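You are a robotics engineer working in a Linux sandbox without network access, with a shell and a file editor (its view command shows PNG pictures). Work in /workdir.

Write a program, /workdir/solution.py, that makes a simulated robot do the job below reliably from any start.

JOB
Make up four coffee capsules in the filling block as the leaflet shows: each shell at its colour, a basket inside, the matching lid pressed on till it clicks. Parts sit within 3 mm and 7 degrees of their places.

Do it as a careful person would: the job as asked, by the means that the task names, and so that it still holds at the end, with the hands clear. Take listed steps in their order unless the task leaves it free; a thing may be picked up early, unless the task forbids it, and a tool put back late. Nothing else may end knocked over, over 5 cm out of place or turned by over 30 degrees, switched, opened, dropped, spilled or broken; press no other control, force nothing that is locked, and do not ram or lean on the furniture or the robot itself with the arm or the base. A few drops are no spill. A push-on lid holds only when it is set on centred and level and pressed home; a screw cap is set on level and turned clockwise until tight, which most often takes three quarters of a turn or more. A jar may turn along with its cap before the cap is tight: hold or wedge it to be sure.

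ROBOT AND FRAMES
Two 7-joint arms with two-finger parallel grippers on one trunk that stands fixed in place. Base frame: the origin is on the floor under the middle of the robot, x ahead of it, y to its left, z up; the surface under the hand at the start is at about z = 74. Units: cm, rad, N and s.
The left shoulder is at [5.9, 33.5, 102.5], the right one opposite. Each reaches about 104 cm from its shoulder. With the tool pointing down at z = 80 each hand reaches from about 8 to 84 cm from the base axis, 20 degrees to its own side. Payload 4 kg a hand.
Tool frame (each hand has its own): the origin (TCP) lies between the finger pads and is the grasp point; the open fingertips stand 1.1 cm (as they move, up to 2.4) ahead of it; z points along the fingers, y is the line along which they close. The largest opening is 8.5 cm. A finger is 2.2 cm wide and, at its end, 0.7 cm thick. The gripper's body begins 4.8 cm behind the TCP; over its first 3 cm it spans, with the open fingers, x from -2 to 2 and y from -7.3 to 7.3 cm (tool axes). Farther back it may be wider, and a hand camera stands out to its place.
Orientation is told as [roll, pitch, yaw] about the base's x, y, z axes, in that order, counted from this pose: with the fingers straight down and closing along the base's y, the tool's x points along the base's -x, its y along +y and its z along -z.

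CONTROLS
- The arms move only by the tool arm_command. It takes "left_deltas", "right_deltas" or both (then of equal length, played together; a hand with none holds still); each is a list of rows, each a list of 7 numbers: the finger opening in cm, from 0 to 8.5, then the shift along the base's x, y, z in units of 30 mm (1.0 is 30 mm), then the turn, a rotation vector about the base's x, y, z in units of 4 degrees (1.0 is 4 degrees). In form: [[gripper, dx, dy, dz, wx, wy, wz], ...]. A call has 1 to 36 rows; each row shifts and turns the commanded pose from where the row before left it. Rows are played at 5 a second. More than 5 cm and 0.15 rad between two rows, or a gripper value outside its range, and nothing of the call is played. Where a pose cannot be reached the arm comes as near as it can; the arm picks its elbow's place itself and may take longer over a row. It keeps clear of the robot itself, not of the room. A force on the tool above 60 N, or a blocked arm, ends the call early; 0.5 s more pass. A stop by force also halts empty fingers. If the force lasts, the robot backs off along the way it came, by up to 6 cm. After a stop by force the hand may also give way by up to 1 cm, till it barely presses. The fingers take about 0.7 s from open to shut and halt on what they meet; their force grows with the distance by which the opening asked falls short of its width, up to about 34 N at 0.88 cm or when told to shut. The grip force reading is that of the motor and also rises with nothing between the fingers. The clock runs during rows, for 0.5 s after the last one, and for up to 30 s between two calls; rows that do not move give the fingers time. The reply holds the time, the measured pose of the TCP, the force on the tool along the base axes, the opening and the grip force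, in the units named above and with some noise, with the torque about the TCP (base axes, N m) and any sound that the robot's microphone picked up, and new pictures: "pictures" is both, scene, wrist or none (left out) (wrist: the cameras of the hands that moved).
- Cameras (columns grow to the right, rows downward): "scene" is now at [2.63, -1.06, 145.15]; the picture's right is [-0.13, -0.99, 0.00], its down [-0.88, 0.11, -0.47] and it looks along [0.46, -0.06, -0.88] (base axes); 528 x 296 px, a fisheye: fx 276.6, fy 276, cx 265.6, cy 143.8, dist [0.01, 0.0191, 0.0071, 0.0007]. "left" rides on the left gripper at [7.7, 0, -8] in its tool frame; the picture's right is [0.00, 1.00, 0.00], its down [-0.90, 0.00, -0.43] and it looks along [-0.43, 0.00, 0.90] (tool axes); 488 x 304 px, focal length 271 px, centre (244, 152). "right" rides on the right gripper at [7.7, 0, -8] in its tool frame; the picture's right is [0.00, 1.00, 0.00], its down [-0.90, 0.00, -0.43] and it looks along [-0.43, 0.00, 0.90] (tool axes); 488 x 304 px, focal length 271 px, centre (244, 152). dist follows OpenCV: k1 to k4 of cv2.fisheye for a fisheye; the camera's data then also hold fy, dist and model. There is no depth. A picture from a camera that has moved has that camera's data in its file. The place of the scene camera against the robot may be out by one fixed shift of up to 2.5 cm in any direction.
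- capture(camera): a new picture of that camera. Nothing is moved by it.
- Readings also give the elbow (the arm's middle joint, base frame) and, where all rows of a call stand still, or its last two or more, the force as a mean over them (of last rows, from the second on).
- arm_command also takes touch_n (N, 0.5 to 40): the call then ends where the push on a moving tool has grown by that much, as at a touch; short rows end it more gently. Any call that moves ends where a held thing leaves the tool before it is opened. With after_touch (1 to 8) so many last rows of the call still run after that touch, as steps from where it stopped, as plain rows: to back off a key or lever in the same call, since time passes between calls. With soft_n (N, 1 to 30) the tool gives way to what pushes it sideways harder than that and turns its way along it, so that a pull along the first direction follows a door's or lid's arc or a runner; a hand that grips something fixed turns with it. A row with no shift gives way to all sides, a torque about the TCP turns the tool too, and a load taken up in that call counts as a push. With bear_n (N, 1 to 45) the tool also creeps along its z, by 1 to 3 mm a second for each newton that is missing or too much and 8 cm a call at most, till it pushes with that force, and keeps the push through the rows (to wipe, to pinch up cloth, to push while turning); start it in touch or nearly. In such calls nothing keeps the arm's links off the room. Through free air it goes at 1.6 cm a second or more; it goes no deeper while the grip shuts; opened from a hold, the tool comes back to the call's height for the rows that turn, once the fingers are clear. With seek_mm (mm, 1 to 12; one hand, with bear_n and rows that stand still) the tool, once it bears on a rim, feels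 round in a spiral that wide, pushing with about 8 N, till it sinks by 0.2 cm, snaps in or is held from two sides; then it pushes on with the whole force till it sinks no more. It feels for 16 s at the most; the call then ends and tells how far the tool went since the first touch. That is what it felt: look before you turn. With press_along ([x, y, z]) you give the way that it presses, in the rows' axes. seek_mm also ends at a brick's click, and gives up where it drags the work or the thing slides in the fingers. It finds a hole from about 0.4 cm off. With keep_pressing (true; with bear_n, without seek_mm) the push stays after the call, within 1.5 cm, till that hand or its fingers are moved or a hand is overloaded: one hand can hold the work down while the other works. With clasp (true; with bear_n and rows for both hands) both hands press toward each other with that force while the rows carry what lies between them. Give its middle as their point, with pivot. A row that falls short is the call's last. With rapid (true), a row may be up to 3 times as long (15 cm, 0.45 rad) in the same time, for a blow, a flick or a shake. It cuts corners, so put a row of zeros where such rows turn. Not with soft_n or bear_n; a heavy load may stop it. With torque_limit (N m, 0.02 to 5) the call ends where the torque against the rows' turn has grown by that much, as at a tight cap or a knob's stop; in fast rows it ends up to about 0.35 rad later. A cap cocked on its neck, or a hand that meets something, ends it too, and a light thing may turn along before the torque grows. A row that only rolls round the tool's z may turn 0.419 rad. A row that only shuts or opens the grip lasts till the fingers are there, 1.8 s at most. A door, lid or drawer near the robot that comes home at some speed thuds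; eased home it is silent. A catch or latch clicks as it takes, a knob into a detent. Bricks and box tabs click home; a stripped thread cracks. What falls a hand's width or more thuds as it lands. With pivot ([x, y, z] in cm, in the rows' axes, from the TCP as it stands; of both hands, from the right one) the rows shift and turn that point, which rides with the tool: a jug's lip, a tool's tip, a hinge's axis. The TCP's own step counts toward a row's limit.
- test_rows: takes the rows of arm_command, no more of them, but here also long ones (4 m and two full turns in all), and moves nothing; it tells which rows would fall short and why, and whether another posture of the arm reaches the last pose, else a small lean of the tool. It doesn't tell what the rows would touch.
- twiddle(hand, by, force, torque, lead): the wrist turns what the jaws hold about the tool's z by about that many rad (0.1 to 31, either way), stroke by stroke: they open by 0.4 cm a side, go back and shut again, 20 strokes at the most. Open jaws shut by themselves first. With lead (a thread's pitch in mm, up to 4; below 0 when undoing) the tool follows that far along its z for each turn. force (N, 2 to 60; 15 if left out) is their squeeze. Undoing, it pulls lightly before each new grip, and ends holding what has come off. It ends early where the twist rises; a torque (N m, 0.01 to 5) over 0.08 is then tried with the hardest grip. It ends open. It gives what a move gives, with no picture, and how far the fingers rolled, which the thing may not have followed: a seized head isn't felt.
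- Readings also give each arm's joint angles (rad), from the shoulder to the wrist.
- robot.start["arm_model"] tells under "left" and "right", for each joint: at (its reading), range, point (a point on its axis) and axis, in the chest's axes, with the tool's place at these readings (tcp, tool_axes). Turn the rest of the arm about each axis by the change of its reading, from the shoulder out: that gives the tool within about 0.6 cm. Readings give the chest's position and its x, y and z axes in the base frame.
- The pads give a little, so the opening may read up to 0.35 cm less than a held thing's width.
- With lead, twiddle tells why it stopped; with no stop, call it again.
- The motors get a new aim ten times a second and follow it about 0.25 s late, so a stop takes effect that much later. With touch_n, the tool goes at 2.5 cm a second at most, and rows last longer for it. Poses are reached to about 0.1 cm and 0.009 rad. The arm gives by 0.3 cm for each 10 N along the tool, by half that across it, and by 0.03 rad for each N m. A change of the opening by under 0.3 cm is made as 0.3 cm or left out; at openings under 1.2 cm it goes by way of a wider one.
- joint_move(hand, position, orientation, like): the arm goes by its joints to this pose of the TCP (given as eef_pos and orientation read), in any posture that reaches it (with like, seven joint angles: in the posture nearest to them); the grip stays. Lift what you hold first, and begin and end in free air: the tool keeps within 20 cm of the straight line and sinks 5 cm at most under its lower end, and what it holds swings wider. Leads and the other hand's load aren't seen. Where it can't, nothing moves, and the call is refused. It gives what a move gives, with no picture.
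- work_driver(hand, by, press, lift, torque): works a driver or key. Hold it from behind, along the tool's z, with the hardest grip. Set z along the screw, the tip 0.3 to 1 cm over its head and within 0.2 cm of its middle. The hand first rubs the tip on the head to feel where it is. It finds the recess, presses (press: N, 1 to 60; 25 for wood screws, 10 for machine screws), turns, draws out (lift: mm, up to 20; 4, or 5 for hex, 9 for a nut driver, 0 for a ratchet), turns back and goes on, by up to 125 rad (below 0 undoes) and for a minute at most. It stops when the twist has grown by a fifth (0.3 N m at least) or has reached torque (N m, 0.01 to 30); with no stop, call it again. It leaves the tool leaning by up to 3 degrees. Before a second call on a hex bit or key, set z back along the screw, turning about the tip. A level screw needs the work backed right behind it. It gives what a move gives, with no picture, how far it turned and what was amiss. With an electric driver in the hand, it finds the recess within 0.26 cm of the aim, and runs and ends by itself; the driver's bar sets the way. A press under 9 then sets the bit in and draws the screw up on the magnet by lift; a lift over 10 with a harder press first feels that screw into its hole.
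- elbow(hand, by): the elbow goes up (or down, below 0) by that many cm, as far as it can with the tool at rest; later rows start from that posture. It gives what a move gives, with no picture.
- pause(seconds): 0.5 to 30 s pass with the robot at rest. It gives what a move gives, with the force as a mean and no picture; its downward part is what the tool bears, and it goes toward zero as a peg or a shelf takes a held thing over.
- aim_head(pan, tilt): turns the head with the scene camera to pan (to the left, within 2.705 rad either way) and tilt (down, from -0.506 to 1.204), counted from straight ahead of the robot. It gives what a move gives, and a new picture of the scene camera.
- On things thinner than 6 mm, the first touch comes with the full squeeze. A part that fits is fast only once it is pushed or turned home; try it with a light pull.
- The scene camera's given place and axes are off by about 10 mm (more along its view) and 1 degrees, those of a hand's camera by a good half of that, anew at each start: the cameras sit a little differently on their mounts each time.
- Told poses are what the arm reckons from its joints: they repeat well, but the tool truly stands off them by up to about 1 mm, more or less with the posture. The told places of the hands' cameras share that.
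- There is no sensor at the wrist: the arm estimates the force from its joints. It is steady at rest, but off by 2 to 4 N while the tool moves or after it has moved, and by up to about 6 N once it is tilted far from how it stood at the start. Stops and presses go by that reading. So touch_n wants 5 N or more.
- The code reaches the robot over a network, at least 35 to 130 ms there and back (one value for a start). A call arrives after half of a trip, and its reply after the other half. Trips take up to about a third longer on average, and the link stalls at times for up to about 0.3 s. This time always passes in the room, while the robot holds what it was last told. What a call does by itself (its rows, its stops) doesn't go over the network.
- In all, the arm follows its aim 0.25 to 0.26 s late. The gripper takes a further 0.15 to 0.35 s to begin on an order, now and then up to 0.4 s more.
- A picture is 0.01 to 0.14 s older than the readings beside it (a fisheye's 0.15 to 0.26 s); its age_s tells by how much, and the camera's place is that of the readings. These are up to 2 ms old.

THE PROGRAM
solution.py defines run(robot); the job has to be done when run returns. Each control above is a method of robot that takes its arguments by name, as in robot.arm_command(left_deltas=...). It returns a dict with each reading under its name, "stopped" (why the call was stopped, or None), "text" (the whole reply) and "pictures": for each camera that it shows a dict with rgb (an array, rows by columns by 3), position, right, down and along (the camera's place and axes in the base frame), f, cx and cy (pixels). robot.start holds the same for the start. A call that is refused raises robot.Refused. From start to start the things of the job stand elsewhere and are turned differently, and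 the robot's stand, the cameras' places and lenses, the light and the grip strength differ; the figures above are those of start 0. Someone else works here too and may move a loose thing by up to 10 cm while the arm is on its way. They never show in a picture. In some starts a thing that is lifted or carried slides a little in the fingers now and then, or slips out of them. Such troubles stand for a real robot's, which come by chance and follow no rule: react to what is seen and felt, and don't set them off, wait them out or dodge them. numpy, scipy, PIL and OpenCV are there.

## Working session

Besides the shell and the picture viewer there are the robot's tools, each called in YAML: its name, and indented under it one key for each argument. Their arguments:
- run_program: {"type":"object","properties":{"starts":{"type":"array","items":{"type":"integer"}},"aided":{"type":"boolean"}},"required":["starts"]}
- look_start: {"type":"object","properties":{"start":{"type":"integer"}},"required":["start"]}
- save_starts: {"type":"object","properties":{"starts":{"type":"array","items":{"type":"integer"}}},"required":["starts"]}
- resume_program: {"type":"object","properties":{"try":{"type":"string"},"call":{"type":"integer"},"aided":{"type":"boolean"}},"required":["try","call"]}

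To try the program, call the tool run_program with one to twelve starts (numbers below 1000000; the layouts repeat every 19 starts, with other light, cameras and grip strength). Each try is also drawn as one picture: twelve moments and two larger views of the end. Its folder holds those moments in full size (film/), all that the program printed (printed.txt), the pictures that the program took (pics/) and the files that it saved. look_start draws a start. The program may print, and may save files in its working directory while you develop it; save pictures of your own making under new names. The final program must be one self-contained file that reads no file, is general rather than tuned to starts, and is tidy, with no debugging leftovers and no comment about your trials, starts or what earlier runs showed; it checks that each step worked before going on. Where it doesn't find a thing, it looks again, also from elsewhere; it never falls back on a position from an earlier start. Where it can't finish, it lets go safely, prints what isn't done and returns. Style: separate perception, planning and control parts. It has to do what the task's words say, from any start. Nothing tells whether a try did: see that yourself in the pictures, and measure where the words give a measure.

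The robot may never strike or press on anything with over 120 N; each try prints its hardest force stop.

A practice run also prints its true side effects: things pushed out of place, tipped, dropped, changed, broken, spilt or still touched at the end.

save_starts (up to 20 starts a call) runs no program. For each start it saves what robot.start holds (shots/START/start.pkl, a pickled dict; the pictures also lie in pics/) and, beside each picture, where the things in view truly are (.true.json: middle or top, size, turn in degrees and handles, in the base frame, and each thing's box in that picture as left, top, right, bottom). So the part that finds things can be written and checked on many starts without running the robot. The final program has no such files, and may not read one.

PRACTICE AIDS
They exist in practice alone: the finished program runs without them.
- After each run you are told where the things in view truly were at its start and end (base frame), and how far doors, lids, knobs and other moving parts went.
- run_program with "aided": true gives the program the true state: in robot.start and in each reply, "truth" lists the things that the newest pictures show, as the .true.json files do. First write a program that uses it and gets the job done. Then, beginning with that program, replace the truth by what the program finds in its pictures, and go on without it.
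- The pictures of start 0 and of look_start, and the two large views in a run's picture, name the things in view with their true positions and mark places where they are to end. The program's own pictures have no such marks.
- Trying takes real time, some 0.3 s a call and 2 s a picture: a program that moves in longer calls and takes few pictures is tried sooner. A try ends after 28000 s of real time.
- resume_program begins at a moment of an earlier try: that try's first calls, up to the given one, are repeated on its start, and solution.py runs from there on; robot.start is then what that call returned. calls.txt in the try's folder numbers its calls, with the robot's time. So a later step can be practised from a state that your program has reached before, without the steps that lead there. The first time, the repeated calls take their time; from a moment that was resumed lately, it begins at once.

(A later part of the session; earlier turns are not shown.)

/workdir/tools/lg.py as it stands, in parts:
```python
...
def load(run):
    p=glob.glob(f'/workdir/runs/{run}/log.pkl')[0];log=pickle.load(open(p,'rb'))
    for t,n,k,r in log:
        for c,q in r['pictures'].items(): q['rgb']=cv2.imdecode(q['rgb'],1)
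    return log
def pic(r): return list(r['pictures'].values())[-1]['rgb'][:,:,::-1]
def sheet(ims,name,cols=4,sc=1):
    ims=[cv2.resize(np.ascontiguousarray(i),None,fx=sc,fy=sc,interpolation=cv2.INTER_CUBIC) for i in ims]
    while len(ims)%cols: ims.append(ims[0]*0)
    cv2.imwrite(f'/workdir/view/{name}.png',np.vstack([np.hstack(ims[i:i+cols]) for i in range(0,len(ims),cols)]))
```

```bash
cd /workdir; grep -hE "lid (in|open|check|press)" runs/010_start*/trace.txt | sed -E 's/err \[[^]]*\]//; s/\(array\(//; s/stopped in row.*as much/TOUCH/; s/gap [0-9. ]*//' | cut -c1-150 | grep -v open; cp src/a2.py solution.py
```

```text
95 184.2 red lid in right [55.83  7.27 81.71]  F [-1.4, 0.1, 1.7] stopped in row 9 (right hand): the force on the tool changed by as muc [] [0.03, 0.0
97 186.6 red lid check right [55.77  7.3  85.98]  F [-1.9, 0.2, 1.2] [] [ 0.27, -0.1 ,  6.18]), 0) [0.4, 1.072, -0.791, 0.929, 0.689, 1.36, 2.117]
101 192.6 red lid press right [55.66  7.32 82.88]  F [-6.2, -5.7, 30.9] ['heard: snap'] [-0.04, -0.02,  3.28]), 1) [0.393, 1.096, -0.775, 0.983, 0.703
110 211.3 yellow lid in right [57.49  0.15 80.83]  F [-2.4, 0.2, 6.9] [] [-0.01, -0.05,  1.13]), 0) [0.255, 1.065, -0.749, 1.136, 0.703, 1.185, 2.154]
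112 213.9 yellow lid check right [57.37  0.12 85.9 ]  F [-1.2, -0.6, 0.1] [] [-0.23, -0.02,  6.1 ]), 0) [0.255, 1.004, -0.773, 1.086, 0.665, 1.283, 2.
116 219.9 yellow lid press right [57.68  0.09 82.91]  F [-7.9, -6.9, 29.9] ['heard: snap'] [0.08, 0.01, 3.31]), 1) [0.255, 1.04, -0.752, 1.112, 0.684,
125 236.6 green lid in right [59.36 -7.35 80.84]  F [-2.2, -0.6, 2.6] stopped in row 9 (right hand): the force on the tool changed by as muc [] [-0.04
127 239.0 green lid check right [59.3  -7.37 85.97]  F [-0.6, -0.3, 0.8] [] [-0.1 ,  0.07,  6.17]), 0) [0.108, 0.958, -0.757, 1.182, 0.637, 1.234, 2.2
131 245.0 green lid press right [59.48 -7.19 82.89]  F [-6.9, -3.9, 30.3] ['heard: snap'] [-0.12, -0.01,  3.29]), 0) [0.112, 0.995, -0.737, 1.215, 0.6
140 260.3 blue lid in right [ 61.36 -14.77  81.3 ]  F [-1.1, -0.9, 2.4] stopped in row 10 (right hand): the force on the tool changed by as mu [] [-0.
142 262.7 blue lid check right [ 61.31 -14.85  86.02]  F [-1.8, -0.7, 0.8] [] [0.01, 0.05, 6.12]), 7) [-0.03, 0.934, -0.738, 1.227, 0.616, 1.204, 2.42
146 268.7 blue lid press right [ 61.5  -14.93  83.16]  F [-5.4, -5.4, 29.2] [] [-0.  ,  0.13,  3.36]), 8) [-0.028, 0.962, -0.717, 1.267, 0.644, 1.127,
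95 188.2 red lid in right [52.98 10.68 81.2 ]  F [-3.5, -1.3, 6.6] [] [-0.12,  0.02,  1.5 ]), 0) [0.471, 1.119, -0.752, 0.977, 0.705, 1.262, 2.03]
97 191.1 red lid check right [53.01 10.7  86.01]  F [-0.3, -0.9, 0.7] [] [-0.09,  0.  ,  6.21]), 0) [0.478, 1.065, -0.768, 0.925, 0.674, 1.353, 2.056]
101 197.4 red lid press right [52.98 10.63 82.89]  F [-9.1, -7.5, 30.2] ['heard: snap'] [-0.12,  0.07,  3.29]), 1) [0.471, 1.098, -0.752, 0.963, 0.684
110 216.3 yellow lid in right [53.18  3.23 80.85]  F [-0.7, -0.4, 6.2] [] [0.08, 0.07, 1.15]), 0) [0.319, 1.026, -0.735, 1.222, 0.686, 1.136, 2.054]
112 219.4 yellow lid check right [53.16  3.15 86.06]  F [-0.9, 0.4, 0.1] [] [0.06, 0.15, 6.26]), 0) [0.314, 0.962, -0.763, 1.175, 0.644, 1.236, 2.086]
116 225.5 yellow lid press right [53.19  3.28 82.89]  F [-7.2, -6.8, 31.2] ['heard: snap'] [-0.01,  0.02,  3.29]), 1) [0.319, 0.998, -0.74, 1.21, 0.66
125 242.1 green lid in right [52.94 -4.38 81.24]  F [-1.1, -1.0, 0.7] stopped in row 9 (right hand): the force on the tool changed by as muc [] [-0.06
127 244.6 green lid check right [52.87 -4.48 86.  ]  F [-1.1, -0.7, 0.0] [] [-0.03,  0.18,  6.1 ]), 7) [0.14, 0.88, -0.785, 1.381, 0.641, 1.138, 2.138
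131 251.0 green lid press right [53.13 -4.15 83.27]  F [-5.4, -4.3, 31.1] [] [-0.07,  0.05,  3.37]), 5) [0.155, 0.908, -0.756, 1.417, 0.679, 1.058, 2.
140 266.1 blue lid in right [ 53.12 -12.12  81.26]  F [-1.8, 0.2, 2.3] stopped in row 10 (right hand): the force on the tool changed by as mu [] [-0.1
142 268.6 blue lid check right [ 53.19 -12.22  85.99]  F [-0.5, -0.8, 0.6] [] [-0.31,  0.32,  6.19]), 0) [-0.026, 0.82, -0.791, 1.511, 0.635, 1.079, 2
146 274.7 blue lid press right [ 53.68 -11.87  82.88]  F [-5.1, -4.0, 31.2] ['heard: snap'] [0.08, 0.07, 3.28]), 1) [-0.003, 0.869, -0.757, 1.524, 0.6
```

run_program:
  starts: [0]
  aided: true

```text
start 0: the program ran to its end; ended at 211 s after 130 calls; force stops 0; side effects: none; picture: runs/011_start0/film.png
truly, at the start (base frame, cm): filling block middle [53.6, 1.9, 75.7], turned -91.0 degrees; red capsule shell middle [67.4, 27.6, 75.8], turned -67.0 degrees; filled coffee basket middle [70.4, 11.2, 76.2], turned -30.0 degrees; yellow capsule shell middle [56.2, 26.1, 75.8], turned -11.0 degrees; filled coffee basket middle [63.5, 1.9, 76.2], turned 45.0 degrees; green capsule shell middle [56.1, 37.7, 75.8], turned -93.0 degrees; filled coffee basket middle [72.8, -2.4, 76.2], turned -63.0 degrees; blue capsule shell middle [37.5, 24.2, 75.8], turned 18.0 degrees; filled coffee basket middle [70.2, -14.5, 76.2], turned -112.0 degrees; red capsule lid middle [53.6, -27.8, 75.0], turned 85.0 degrees; yellow capsule lid middle [64.7, -33.1, 75.0], turned 121.0 degrees; green capsule lid middle [37.8, -19.7, 75.0], turned -91.0 degrees; blue capsule lid middle [67.3, -22.3, 75.0], turned -48.0 degrees
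truly, at the end (base frame, cm): filling block middle [53.6, 1.9, 75.7], turned -91.0 degrees; red capsule shell middle [67.4, 27.6, 75.8], turned -67.0 degrees; filled coffee basket middle [70.4, 11.2, 76.2], turned -30.0 degrees; yellow capsule shell middle [56.2, 26.1, 75.8], turned -11.0 degrees; filled coffee basket middle [43.5, 8.8, 75.8], turned 49.0 degrees; green capsule shell middle [56.1, 37.7, 75.8], turned -93.0 degrees; filled coffee basket middle [72.8, -2.4, 76.2], turned -63.0 degrees; blue capsule shell middle [37.5, 10.9, 75.8], turned -150.0 degrees; filled coffee basket middle [70.2, -14.5, 76.2], turned -112.0 degrees; red capsule lid middle [53.6, -27.8, 75.0], turned 85.0 degrees; yellow capsule lid middle [64.7, -33.1, 75.0], turned 121.0 degrees; green capsule lid middle [41.8, -25.2, 75.0], turned 28.0 degrees; blue capsule lid middle [67.3, -22.3, 75.0], turned -48.0 degrees
VED blue capsule shell [36.2, 20.1, 75.8] [36.2, 20.1, 82.8] 0 lift 109.8
MOVED blue capsule shell [36.2, 20.1, 82.8] [36.0, 11.4, 82.7] 0 go 111.0
MOVED blue capsule shell [36.0, 11.4, 82.7] [36.0, 20.1, 75.8] 0 look 114.5
blue capsule shell v 15 h 7 [36.0, 20.1, 75.8] 0
MOVED blue capsule shell [36.1, 20.0, 75.8] [36.1, 19.9, 82.9] 0 lift 120.0
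MOVED blue capsule shell [36.1, 19.9, 82.9] [36.1, 11.4, 79.8] 0 go 121.4
MOVED blue capsule shell [36.1, 11.4, 79.8] [36.1, 22.3, 75.8] 0 look 125.0
blue capsule shell v 15 h 4 [36.1, 22.3, 75.8] 0
MOVED blue capsule shell [36.1, 22.2, 75.8] [36.3, 22.1, 82.8] 0 lift 130.6
MOVED blue capsule shell [36.3, 22.1, 82.8] [36.1, 16.7, 84.8] 0 go 131.7
MOVED blue capsule shell [36.1, 16.7, 84.8] [37.5, 10.9, 75.8] 0 look 135.0
blue capsule shell v 7.5 h 9 [37.5, 10.9, 75.8] 0
MOVED green capsule lid [37.7, -19.8, 75.0] [37.6, -19.9, 82.0] 0 lift 145.6
MOVED green capsule lid [37.6, -19.9, 82.0] [38.0, -30.1, 82.0] 0 go 147.1
MOVED green capsule lid [38.0, -30.1, 82.0] [37.5, -30.8, 75.0] 0 look 150.7
green capsule lid v 0 h 7 [37.5, -30.8, 75.0] 0
MOVED green capsule lid [37.5, -30.8, 75.0] [37.5, -30.8, 82.0] 0 lift 157.1
MOVED green capsule lid [37.5, -30.8, 82.0] [38.0, -32.8, 82.0] 0 go 157.9
MOVED green capsule lid [38.0, -32.8, 82.0] [38.0, -28.7, 75.0] 0 look 161.2
green capsule lid v 4.0 h 7 [38.0, -28.7, 75.0] 0
MOVED green capsule lid [37.9, -28.7, 75.0] [37.9, -28.7, 82.0] 0 lift 167.6
MOVED green capsule lid [37.9, -28.7, 82.0] [37.9, -35.2, 82.0] 0 go 168.8
MOVED green capsule lid [37.9, -35.2, 82.0] [37.8, -31.8, 75.0] 0 look 172.0
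green capsule lid v 7.5 h 7 [37.8, -31.8, 75.0] 0
MOVED green capsule lid [37.8, -31.9, 75.0] [37.8, -32.0, 82.1] 0 lift 178.2
MOVED green capsule lid [37.8, -32.0, 82.1] [38.0, -35.4, 78.9] 0 go 179.3
MOVED green capsule lid [38.0, -35.4, 78.9] [38.2, -30.8, 75.0] 0 look 182.7
green capsule lid v 7.5 h 4 [38.2, -30.8, 75.0] 0
MOVED green capsule lid [38.2, -30.8, 75.0] [38.2, -30.9, 82.0] 0 lift 189.3
MOVED green capsule lid [38.2, -30.9, 82.0] [38.0, -37.7, 81.9] 0 go 190.5
MOVED green capsule lid [38.0, -37.7, 81.9] [37.9, -30.8, 75.0] 0 look 193.9
green capsule lid v 11.0 h 7 [37.9, -30.8, 75.0] 0
MOVED green capsule lid [37.9, -30.8, 75.0] [37.9, -30.9, 81.9] 0 lift 200.3
MOVED green capsule lid [37.9, -30.9, 81.9] [38.0, -40.5, 81.9] 1 go 201.8
MOVED green capsule lid [38.0, -40.5, 81.9] [41.8, -25.2, 75.0] 180 look 205.4
green capsule lid v 15 h 7 [41.8, -25.2, 75.0] 180
```

```bash
cd /workdir; ls; ls src tools runs; cat src/a0.py; cat tools/lg.py
```

```text
pics
runs
shots
solution.py
src
start0
tools
view
runs:
002_start1
003_start0
004_start0
004_start11
004_start5
005_start0
006_start1
006_start2
006_start3
006_start6
008_start2
009_start10
009_start11
009_start15
009_start4
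009_start5
009_start7
009_start8
009_start9
010_start15
010_start8
011_start0

src:
a0.py
a1.py
a2.py

tools:
base.py
cal0.py
lay.py
lg.py
prof.py
import numpy as np, pickle, cv2
from scipy.spatial.transform import Rotation
from collections import namedtuple
Pose=namedtuple('Pose','position yaw lean')
SHOULDER={'left':np.array([5.9,33.5,102.5]),'right':np.array([5.9,-33.5,102.5])}
SIGN={'left':1,'right':-1}
def attitude(yaw,lean): return Rotation.from_euler('yz',[-lean,yaw]).as_matrix()@np.diag([-1.,1,-1])
def tip(g): return np.interp(g,[0,3.85,5,6.5,8.5],[2.35,2.21,2.04,1.72,1.05])
class Hand:
    def __init__(s,robot,side):
        s.robot,s.side,s.grip=robot,side,8.5;s.yaw=0;s.reply=robot.start;s.resync()
    @property
    def at(s): return np.array(s.reply[s.side+'_eef_pos'])
    @property
    def gap(s): return s.reply[s.side+'_finger_gap']
    def resync(s):
        s.R=Rotation.from_euler('xyz',s.reply[s.side+'_orientation']).as_matrix()@np.diag([-1.,1,-1])
        y=np.arctan2(-s.R[0,1],s.R[1,1]);s.yaw+=(y-s.yaw+np.pi)%(2*np.pi)-np.pi
        s.lean=np.arcsin(s.R[2,0]*-1);s.p=s.at
    def move(s,*poses,step=3.,grip=None,rest=0,**kw):
        if grip is not None:s.grip=grip
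        rows=[]
        for q in poses:
            a=np.r_[s.p,s.yaw,s.lean];b=np.r_[q.position,q.yaw,q.lean]
            n=int(max(1,np.ceil(np.linalg.norm((b-a)[:3])/step),np.ceil(np.linalg.norm((b-a)[3:])/.12)))
            for x in np.linspace(a,b,n+1)[1:]:
                R=attitude(*x[3:]);w=Rotation.from_matrix(R@s.R.T).as_rotvec()
                rows.append([float(v) for v in(s.grip,*((x[:3]-s.p)/3),*(w/np.radians(4)))]);s.p,s.R,s.yaw,s.lean=x[:3],R,x[3],x[4]
        rows+=[[float(s.grip),0,0,0,0,0,0]]*rest
        while rows:
            k=dict(kw)
            if len(rows)>36:k.pop('pictures',None)
            s.reply=s.robot.arm_command(**{s.side+'_deltas':rows[:36]},**k);rows=rows[36:]
            if s.reply['stopped'] or 'out of reach' in s.reply['text']:s.resync();break
        return s.reply
def reach(side,q):
    return np.linalg.norm(q.position-30.95*attitude(q.yaw,q.lean)[:,2]-SHOULDER[side])
def yaw_for(side,xy,lean):
    d=np.array(xy[:2])-SHOULDER[side][:2];a=np.arctan2(d[1],d[0])
    if lean==0: return SIGN[side]*max(0,SIGN[side]*a+.2)
    return a+SIGN[side]*.35
def plan(a,b,pref):
    for lean in np.radians([0,6,12,18]):
        for side in pref:
            if all(27<reach(side,Pose(np.r_[p[:2],86.],yaw_for(side,p,lean),lean))<72 for p in(a,b)): return side,lean
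    raise RuntimeError('no plan')
class Rec:
    def __init__(s,robot): s.r=robot;s.start=robot.start;s.Refused=robot.Refused;s.log=[];s.tag='';s.keep('start',{},robot.start)
    def keep(s,name,kw,rep):
        r=dict(rep);r['pictures']={c:{**p,'rgb':cv2.imencode('.png',p['rgb'])[1]} for c,p in rep.get('pictures',{}).items()}
        s.log.append((s.tag,name,kw,r))
    def __getattr__(s,name):
        def f(**kw):
            rep=getattr(s.r,name)(**kw);s.keep(name,kw,rep);return rep
        return f
KIND={'shell':dict(h=3.6,d=5.1,deep=1.6,shut=4.6,seat=75.6),'basket':dict(h=4.3,d=3.87,deep=.9,shut=3.4,seat=75.9),'lid':dict(h=1.95,d=5.05,deep=1.5,shut=0,seat=78.65)}
def run(robot):
    robot=Rec(robot);out=open('trace.txt','w')
    try: job(robot,out)
    finally: pickle.dump(robot.log,open('log.pkl','wb'));out.close()
def job(robot,out):
    H={s:Hand(robot,s) for s in SIGN};T=[]
    def see(rep):
        for t in rep.get('truth',[]):
            same=[o for o in T if o['name']==t['name']]
            if 'basket' in t['name']:
                same=[o for o in same if abs((o['yaw']-t['yaw']+180)%360-180)<2 and np.hypot(*np.subtract(o['centre'],t['centre'])[:2])<11 or np.hypot(*np.subtract(o['centre'],t['centre'])[:2])<2] or ([cur[0]] if cur and 'basket' in cur[0]['name'] else [])
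            if same:
                o=min(same,key=lambda o:np.linalg.norm(np.subtract(o['centre'],t['centre'])))
                if np.linalg.norm(np.subtract(o['centre'],t['centre']))>.6 and not(cur and o is cur[0] and held): print('MOVED',o['name'],o['centre'],t['centre'],t['tilt'],robot.tag,rep['time'])
                o.update(t)
            else:T.append(dict(t))
    cur=[];held=False;ref=[]
    see(robot.start)
    def mv(h,tag,*a,**k):
        robot.tag=tag;rep=h.move(*a,**k);see(rep);s=h.side
        heard=[l for l in rep['text'].split('\n') if l.startswith('heard') or 'reach' in l]
        rel=(np.round(attitude(h.yaw,0).T@(np.array(cur[0]['centre'])-h.at),2),cur[0]['tilt']) if cur and rep.get('truth') else ''
        print(len(robot.log)-1,rep['time'],tag,s,h.at,'err',np.round(h.at-h.p,2),'F',rep[s+'_contact_force'],'gap',h.gap,rep[s+'_gripper_force'],(rep['stopped'] or '')[:70],heard,rel,rep[s+'_joint angles'],file=out)
        if held and rel!='' and tag.split()[-1] in('shut','lift','carry','align','in') and not rep['stopped']:
            if tag.endswith('shut'): ref[:]=[rel[0]]
            elif np.linalg.norm(rel[0]-ref[0])>.25 or rel[1]>2: print('SLID',tag,np.round(rel[0]-ref[0],2),rel[1]);ref[:]=[rel[0]]
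        if rep['stopped'] and 'left the tool' in rep['stopped']: print('LOST',tag,h.at,heard,rep['stopped'][:18],rep['time'])
        return rep
    park=lambda s:Pose(np.array([36,SIGN[s]*48.,100]),SIGN[s]*.7,0)
    for s in H: mv(H[s],'survey',Pose(np.array([42,SIGN[s]*22.+4,110]),0,0),pictures='wrist')
    for s in H: mv(H[s],'park',park(s))
    blk=[t for t in T if 'block' in t['name']][0]
    def pocket(i):
        a=np.radians(blk['yaw']);u=np.array([np.cos(a),np.sin(a)]);return np.array(blk['centre'][:2])+(i-1.5)*7.5*u+.3*np.array([-u[1],u[0]])
    last=None;used=[]
    for kind,K in KIND.items():
      for i,col in enumerate(('red','yellow','green','blue')):
        if kind=='basket': t=min([t for t in T if 'basket' in t['name'] and not any(t is u for u in used)],key=lambda t:np.hypot(*(t['centre'][:2]-pocket(i))))
        else: t=[t for t in T if t['name']==f'{col} capsule {kind}'][0]
        used.append(t);cur[:]=[t];held=False
        for attempt in range(3):
            nm=f'{col} {kind} '
            if t['tilt']>10: print('TIPPED',nm,t);break
            side,lean=plan(t['centre'],pocket(i),sorted(H,key=lambda s:-SIGN[s]*(t['centre'][1]+pocket(i)[1])));h=H[side]
            if last and last is not h: mv(last,'park',park(last.side))
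            last=h;yaw=yaw_for(side,t['centre'],lean)
            def grasp(xy,top,yaw,up=0): return Pose(np.r_[xy[:2],top-K['deep']+up+1.1*abs(np.sin(lean))*.5]-tip(K['d'])*attitude(yaw,lean)[:,2],yaw,lean)
            c0=np.array(t['centre']);top=t['foot_top_z'][1]
            mv(h,nm+'look',grasp(c0,82,yaw,3),grip=K['d']+1.4,pictures='wrist')
            if np.hypot(*(c0-t['centre'])[:2])>.5: continue
            mv(h,nm+'near',grasp(c0,top,yaw,K['deep']+.8),pictures='wrist')
            if np.hypot(*(c0-t['centre'])[:2])>.5: mv(h,nm+'up',grasp(c0,82,yaw,3));continue
            mv(h,nm+'down',grasp(c0,top,yaw),step=.5,touch_n=8)
            held=True;mv(h,nm+'shut',grip=K['shut'],rest=3,pictures='wrist')
            carry=81.4+K['h']
            r=mv(h,nm+'lift',grasp(c0,carry,yaw),step=2,pictures='wrist')
            if not r['stopped']:
                yaw=yaw_for(side,pocket(i),lean)
                r=mv(h,nm+'carry',grasp(pocket(i),carry+1,yaw),pictures='wrist')
            if not r['stopped']:
                goal=pocket(i) if kind=='shell' else np.array([u for u in T if u['name']==f'{col} capsule shell'][0]['centre'][:2])
                d=np.r_[goal-t['centre'][:2],{'shell':77.8,'basket':79.6,'lid':80.6}[kind]-t['foot_top_z'][0]]
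                r=mv(h,nm+'align',Pose(h.p+d,yaw,lean),step=1,rest=1,pictures='wrist')
            if not r['stopped']:
                d=np.r_[goal-t['centre'][:2],0];dz=K['seat']-t['foot_top_z'][0]
                r=mv(h,nm+'in',Pose(h.p+d,yaw,lean),Pose(h.p+d+[0,0,dz-(.3 if kind=='lid' else 0)],yaw,lean),step=.3,touch_n=6,pictures='wrist')
                ok=True
            else: ok=False
            mv(h,nm+'open',grip=K['d']+1,rest=2)
            mv(h,nm+'check',Pose(np.r_[h.p[:2],86.],h.yaw,lean),pictures='wrist')
            held=False
            if ok and kind=='lid':
                at=lambda z:Pose(np.r_[t['centre'][:2],z]-2.35*attitude(h.yaw,lean)[:,2],h.yaw,lean)
                mv(h,nm+'fist',grip=0,rest=1)
                mv(h,nm+'above',at(81.5),step=1.5)
                mv(h,nm+'touch',at(80.4),step=.4);r=mv(h,nm+'press',rest=8,bear_n=30,press_along=[0,0,-1],pictures='wrist');h.resync()
                if 'snap' not in r['text']: print('NOSNAP',nm)
                mv(h,nm+'off',at(84),pictures='wrist')
            if ok:break
            print('AFTER DROP',nm,t['centre'],t['tilt'])
    mv(last,'park',park(last.side))
import pickle,cv2,numpy as np,glob
def load(run):
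    p=glob.glob(f'/workdir/runs/{run}/log.pkl')[0];log=pickle.load(open(p,'rb'))
    for t,n,k,r in log:
        for c,q in r['pictures'].items(): q['rgb']=cv2.imdecode(q['rgb'],1)
    return log
def pic(r): return list(r['pictures'].values())[-1]['rgb'][:,:,::-1]
def sheet(ims,name,cols=4,sc=1):
    ims=[cv2.resize(np.ascontiguousarray(i),None,fx=sc,fy=sc,interpolation=cv2.INTER_CUBIC) for i in ims]
    while len(ims)%cols: ims.append(ims[0]*0)
    cv2.imwrite(f'/workdir/view/{name}.png',np.vstack([np.hstack(ims[i:i+cols]) for i in range(0,len(ims),cols)]))
```

```bash
cd /workdir; cat tools/cal0.py; grep ' v ' runs/011_start0/printed.txt
```

```text
import pickle,numpy as np,cv2,sys
from scipy.optimize import least_squares
from scipy.spatial.transform import Rotation as Rot
class V:
    def __init__(s,p):
        s.rgb=p['rgb'];s.pos=np.array(p['position']);A=np.array([p['right'],p['down'],p['along']]).T
        u,_,vt=np.linalg.svd(A);s.A=u@vt;s.f=p['f'];s.c=np.array([p['cx'],p['cy']])
        s.lab=cv2.cvtColor(s.rgb.astype(np.float32)/255,cv2.COLOR_RGB2Lab)
    def cam(s,k): return s.pos+s.A@k[:3], s.A@Rot.from_rotvec(k[3:6]).as_matrix(), s.f*(1+k[6])
    def proj(s,P,k=np.zeros(8)):
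        p,A,f=s.cam(k);q=(P-p)@A;n=q[...,:2]/q[...,2:]
        n=n*(1+k[7]*(n**2).sum(-1,keepdims=True))
        return n*f+s.c
def ring(c,r,n=48):
    a=np.arange(n)*2*np.pi/n;return np.array(c)+r*np.c_[np.cos(a),np.sin(a),0*a]
def edges(img,uv,reach):
    t=np.roll(uv,-1,0)-np.roll(uv,1,0);n=np.c_[t[:,1],-t[:,0]];n/=np.linalg.norm(n,axis=1)[:,None]
    ts=np.arange(-reach-1,reach+1.01,.5);q=(uv[:,None]+ts[None,:,None]*n[:,None]).astype(np.float32)
    S=cv2.remap(img,q[...,0],q[...,1],cv2.INTER_CUBIC,borderMode=cv2.BORDER_REPLICATE)
    g=np.linalg.norm(S[:,2:]-S[:,:-2],axis=2);k=g[:,1:-1].argmax(1)+1;i=np.arange(len(k))
    a,b,c=g[i,k-1],g[i,k],g[i,k+1];d=np.clip(.5*(a-c)/np.minimum(a-2*b+c,-1e-6),-1,1)
    return uv+n*(ts[k+1]+d*.5)[:,None],n,b
def fitc(v,c,r,k=np.zeros(8),reaches=(6,3,2,1.5),img=None):
    x=np.array([c[0],c[1],r]);img=v.lab if img is None else img
    for re in reaches:
        e,n,w=edges(img,v.proj(ring([x[0],x[1],c[2]],x[2]),k),re)
        f=lambda x:((v.proj(ring([x[0],x[1],c[2]],x[2]),k)-e)*n).sum(1)
        x=least_squares(f,x,loss='soft_l1',f_scale=.3).x
    return x,np.median(abs(f(x)))
def blobs(v):
    ch=v.lab[...,1:];d=np.linalg.norm(ch-cv2.medianBlur((ch[...,[0,1,1]]+128).astype(np.uint8),51)[...,:2]+128,axis=2)
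    n,l,st,ce=cv2.connectedComponentsWithStats((d>16).astype(np.uint8));return [ce[i] for i in range(1,n) if 40<st[i,4]<900]
def data(run,side):
    log=pickle.load(open(f'runs/{run}/log.pkl','rb'))
    b=[t for t in log[0][1]['truth'] if 'block' in t['name']][0]
    return b,[V(r['pictures'][side]) for s,r in log if s==side],[r for s,r in log if s==side]
def dots(x,pitch=7.0,off=0):
    u=np.array([np.cos(x[3]),np.sin(x[3]),0]);w=np.array([-u[1],u[0],0])
    return np.array(x[:3])+np.outer((np.arange(4)-1.5)*pitch,u)+off*w
def observe(b,vs):
    x0=np.r_[b['centre'][:2],77.4,np.radians(b['yaw'])];D=dots(x0,7,-3.2);obs=[]
    for i,v in enumerate(vs):
        B=blobs(v)
        for j,d in enumerate(D):
            uv=v.proj(d)
            if not(12<uv[0]<476 and 12<uv[1]<292) or not B: continue
            q=min(B,key=lambda q:np.linalg.norm(q-uv))
            if np.linalg.norm(q-uv)>25: continue
            ray=v.A@np.r_[(q-v.c)/v.f,1];P=v.pos+ray*(77.4-v.pos[2])/ray[2]
            x,e=fitc(v,P,.65,reaches=(3,2,1.5))
            if e<.3 and .55<x[2]<.8: obs.append((i,j,v.proj(np.r_[x[:2],77.4]),x[2]))
    return x0,obs
def solve(vs,obs,x0,free_f=True,free_k=False,free_p=False):
    def res(p):
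        k=p[:8];D=dots(p[8:12],p[12])
        r=[vs[i].proj(D[j],k)-uv for i,j,uv,_ in obs]
        return np.r_[np.ravel(r)/.3,k[:3]/.6,k[3:6]/.012,k[6]/(.03 if free_f else 1e-6),k[7]/(.05 if free_k else 1e-6),(p[12]-7)/(.3 if free_p else 1e-5)]
    p0=np.r_[np.zeros(8),dots(x0,7,-3.2).mean(0),x0[3],7]
    s=least_squares(res,p0,loss='soft_l1');return s.x,np.sqrt(np.mean(res(s.x)[:-9]**2))*.3
if __name__=='__main__':
  np.set_printoptions(precision=3,suppress=True,linewidth=200)
  for run in('004_start0','004_start5','004_start11'):
    for side in('left','right'):
        b,vs,_=data(run,side);x0,obs=observe(b,vs)
        for ff in (0,1):
            p,e=solve(vs,obs,x0,ff,ff,ff)
            u=np.array([np.cos(p[11]),np.sin(p[11])]);d=p[8:10]-b['centre'][:2]
            print(run,side,len(obs),'rms %.2f'%e,'k',p[:8],'blk',np.array([d@u,d@[-u[1],u[0]],p[10],np.degrees(p[11])-b['yaw'],p[12]]))
        R=[]
        for i,j,uv,_ in obs:
            v=vs[i];P=dots(p[8:12],p[12],3.6)[j];q=v.proj(ring(P,2.4),p[:8])
            if q.min()<3 or q[:,0].max()>485 or q[:,1].max()>205: continue
            x,e=fitc(v,P,2.2,p[:8],reaches=(6,3,2,1.5))
            dd=x[:2]-dots(p[8:12],p[12])[j][:2]
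            xd,_=fitc(v,dots(p[8:12],p[12])[j],.65,p[:8],reaches=(2,1.5))
            R.append([dd@u,dd@[-u[1],u[0]],x[2],xd[2],e])
        print('   pocket',len(R),np.median(R,0),np.std(R,0))
filled coffee basket v 0 h 7 [39.7, 11.5, 76.2] 0
filled coffee basket v 4.0 h 7 [37.8, 17.0, 76.2] 0
filled coffee basket v 7.5 h 7 [43.5, 8.9, 75.8] 84
blue capsule shell v 0 h 7 [36.0, 22.0, 75.8] 0
blue capsule shell v 4.0 h 7 [36.7, 20.8, 75.8] 0
blue capsule shell v 7.5 h 7 [36.1, 22.1, 75.8] 0
blue capsule shell v 7.5 h 4 [36.1, 21.4, 75.8] 0
blue capsule shell v 11.0 h 7 [36.2, 20.2, 75.8] 0
blue capsule shell v 15 h 7 [36.0, 20.1, 75.8] 0
blue capsule shell v 15 h 4 [36.1, 22.3, 75.8] 0
blue capsule shell v 7.5 h 9 [37.5, 10.9, 75.8] 0
green capsule lid v 0 h 7 [37.5, -30.8, 75.0] 0
green capsule lid v 4.0 h 7 [38.0, -28.7, 75.0] 0
green capsule lid v 7.5 h 7 [37.8, -31.8, 75.0] 0
green capsule lid v 7.5 h 4 [38.2, -30.8, 75.0] 0
green capsule lid v 11.0 h 7 [37.9, -30.8, 75.0] 0
green capsule lid v 15 h 7 [41.8, -25.2, 75.0] 180
```

```bash
cd /workdir; python -c "
import sys;sys.path.insert(0,'tools')
from lg import *
L=load('006_start1')
tags=['survey','red shell look','red shell near','red shell lift','red shell carry','red shell align','red shell check','yellow basket look','yellow basket near','yellow basket lift','yellow basket carry','yellow basket align','yellow basket check','green lid look','green lid near','green lid lift','green lid carry','green lid align','green lid check','green lid off']
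ims=[]
for t in tags:
    rs=[r for tg,n,k,r in L if tg==t and r['pictures']]
    if rs: ims.append(pic(rs[0]))
print(len(ims))
sheet(ims,'a',4,1)
print(sorted(set(t for t,_,_,_ in L))[:20])
print(L[1][3]['text'])
print(L[1][3]['truth'])
print({k:v for k,v in list(L[1][3]['pictures'].values())[0].items() if k!='rgb'})
"
```

```text
19
['', 'blue basket align', 'blue basket carry', 'blue basket check', 'blue basket down', 'blue basket in', 'blue basket lift', 'blue basket look', 'blue basket near', 'blue basket open', 'blue basket shut', 'blue lid align', 'blue lid carry', 'blue lid check', 'blue lid down', 'blue lid in', 'blue lid lift', 'blue lid look', 'blue lid near', 'blue lid open']
time: 1.0
left_eef_pos: [42.01, 26.08, 109.97]
left_orientation: [0.0, -0.002, 0.002]
left_contact_force: [0.2, -0.5, -1.0]
left_ft_torque: [0.06, -0.01, 0.18]
left_finger_gap: 8.52
left_gripper_force: 0.1
left_joint angles: [-0.654, 0.271, -1.098, 1.524, 0.243, 1.492, 2.691]
left_elbow: [14.01, 40.21, 143.19]
right_eef_pos: [43.77, -14.13, 104.92]
right_orientation: [0.0, 0.002, 0.002]
right_contact_force: [-0.3, 0.3, 0.0]
right_ft_torque: [0.0, -0.09, -0.01]
right_finger_gap: 8.52
right_gripper_force: 0.1
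right_joint angles: [-0.005, 0.351, -0.66, 1.501, 0.215, 1.367, 2.473]
right_elbow: [20.07, -33.79, 142.09]
left joints allow a turn about the tool's z of: [1.222, -5.934]
chest position: [0.01, 0.01, 102.48]
chest axes: [[1.0, 0.0, 0.0], [0.0, 1.0, -0.0001], [0.0, 0.0001, 1.0]]
head pan, tilt: [-0.295, 0.628]
[{'name': 'filling block', 'centre': [59.3, 9.9, 75.7], 'size': [31.0, 9.0, 3.4], 'yaw': -94.0, 'tilt': 0, 'foot_top_z': [74.0, 77.4]}, {'name': 'red capsule shell', 'centre': [64.7, 36.4, 75.8], 'size': [5.1, 5.1, 3.6], 'yaw': -80.0, 'tilt': 0, 'foot_top_z': [74.0, 77.6]}, {'name': 'filled coffee basket', 'centre': [74.9, 28.3, 76.2], 'size': [3.9, 3.9, 4.3], 'yaw': -46.0, 'tilt': 0, 'foot_top_z': [74.0, 78.3]}, {'name': 'yellow capsule shell', 'centre': [46.1, 19.9, 75.8], 'size': [5.1, 5.1, 3.6], 'yaw': 163.0, 'tilt': 0, 'foot_top_z': [74.0, 77.6]}, {'name': 'filled coffee basket', 'centre': [70.0, 13.9, 76.2], 'size': [3.9, 3.9, 4.3], 'yaw': 32.0, 'tilt': 0, 'foot_top_z': [74.0, 78.3]}, {'name': 'green capsule shell', 'centre': [77.5, 41.4, 75.8], 'size': [5.1, 5.1, 3.6], 'yaw': -164.0, 'tilt': 0, 'foot_top_z': [74.0, 77.6]}, {'name': 'filled coffee basket', 'centre': [76.0, 6.4, 76.2], 'size': [3.9, 3.9, 4.3], 'yaw': -79.0, 'tilt': 0, 'foot_top_z': [74.0, 78.3]}, {'name': 'blue capsule shell', 'centre': [43.7, 33.2, 75.8], 'size': [5.1, 5.1, 3.6], 'yaw': 80.0, 'tilt': 0, 'foot_top_z': [74.0, 77.6]}, {'name': 'filled coffee basket', 'centre': [69.4, 4.0, 76.2], 'size': [3.9, 3.9, 4.3], 'yaw': -143.0, 'tilt': 0, 'foot_top_z': [74.0, 78.3]}, {'name': 'red capsule lid', 'centre': [48.2, -16.6, 75.0], 'size': [5.1, 5.1, 2.0], 'yaw': 15.0, 'tilt': 0, 'foot_top_z': [74.0, 75.9]}, {'name': 'yellow capsule lid', 'centre': [47.8, -26.0, 75.0], 'size': [5.1, 5.1, 2.0], 'yaw':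 126.0, 'tilt': 0, 'foot_top_z': [74.0, 75.9]}, {'name': 'green capsule lid', 'centre': [40.4, -7.7, 75.0], 'size': [5.1, 5.1, 2.0], 'yaw': 21.0, 'tilt': 0, 'foot_top_z': [74.0, 75.9]}, {'name': 'blue capsule lid', 'centre': [57.8, -12.2, 75.0], 'size': [5.1, 5.1, 2.0], 'yaw': -171.0, 'tilt': 0, 'foot_top_z': [74.0, 75.9]}]
{'position': array([ 34.01,  26.  , 117.68]), 'right': array([-1.1e-03,  1.0e+00,  6.0e-04]), 'down': array([9.014e-01, 7.000e-04, 4.330e-01]), 'along': array([ 0.433 ,  0.0011, -0.9014]), 'f': 271.4, 'cx': 244.0, 'cy': 152.0, 'age_s': 0.112}
```

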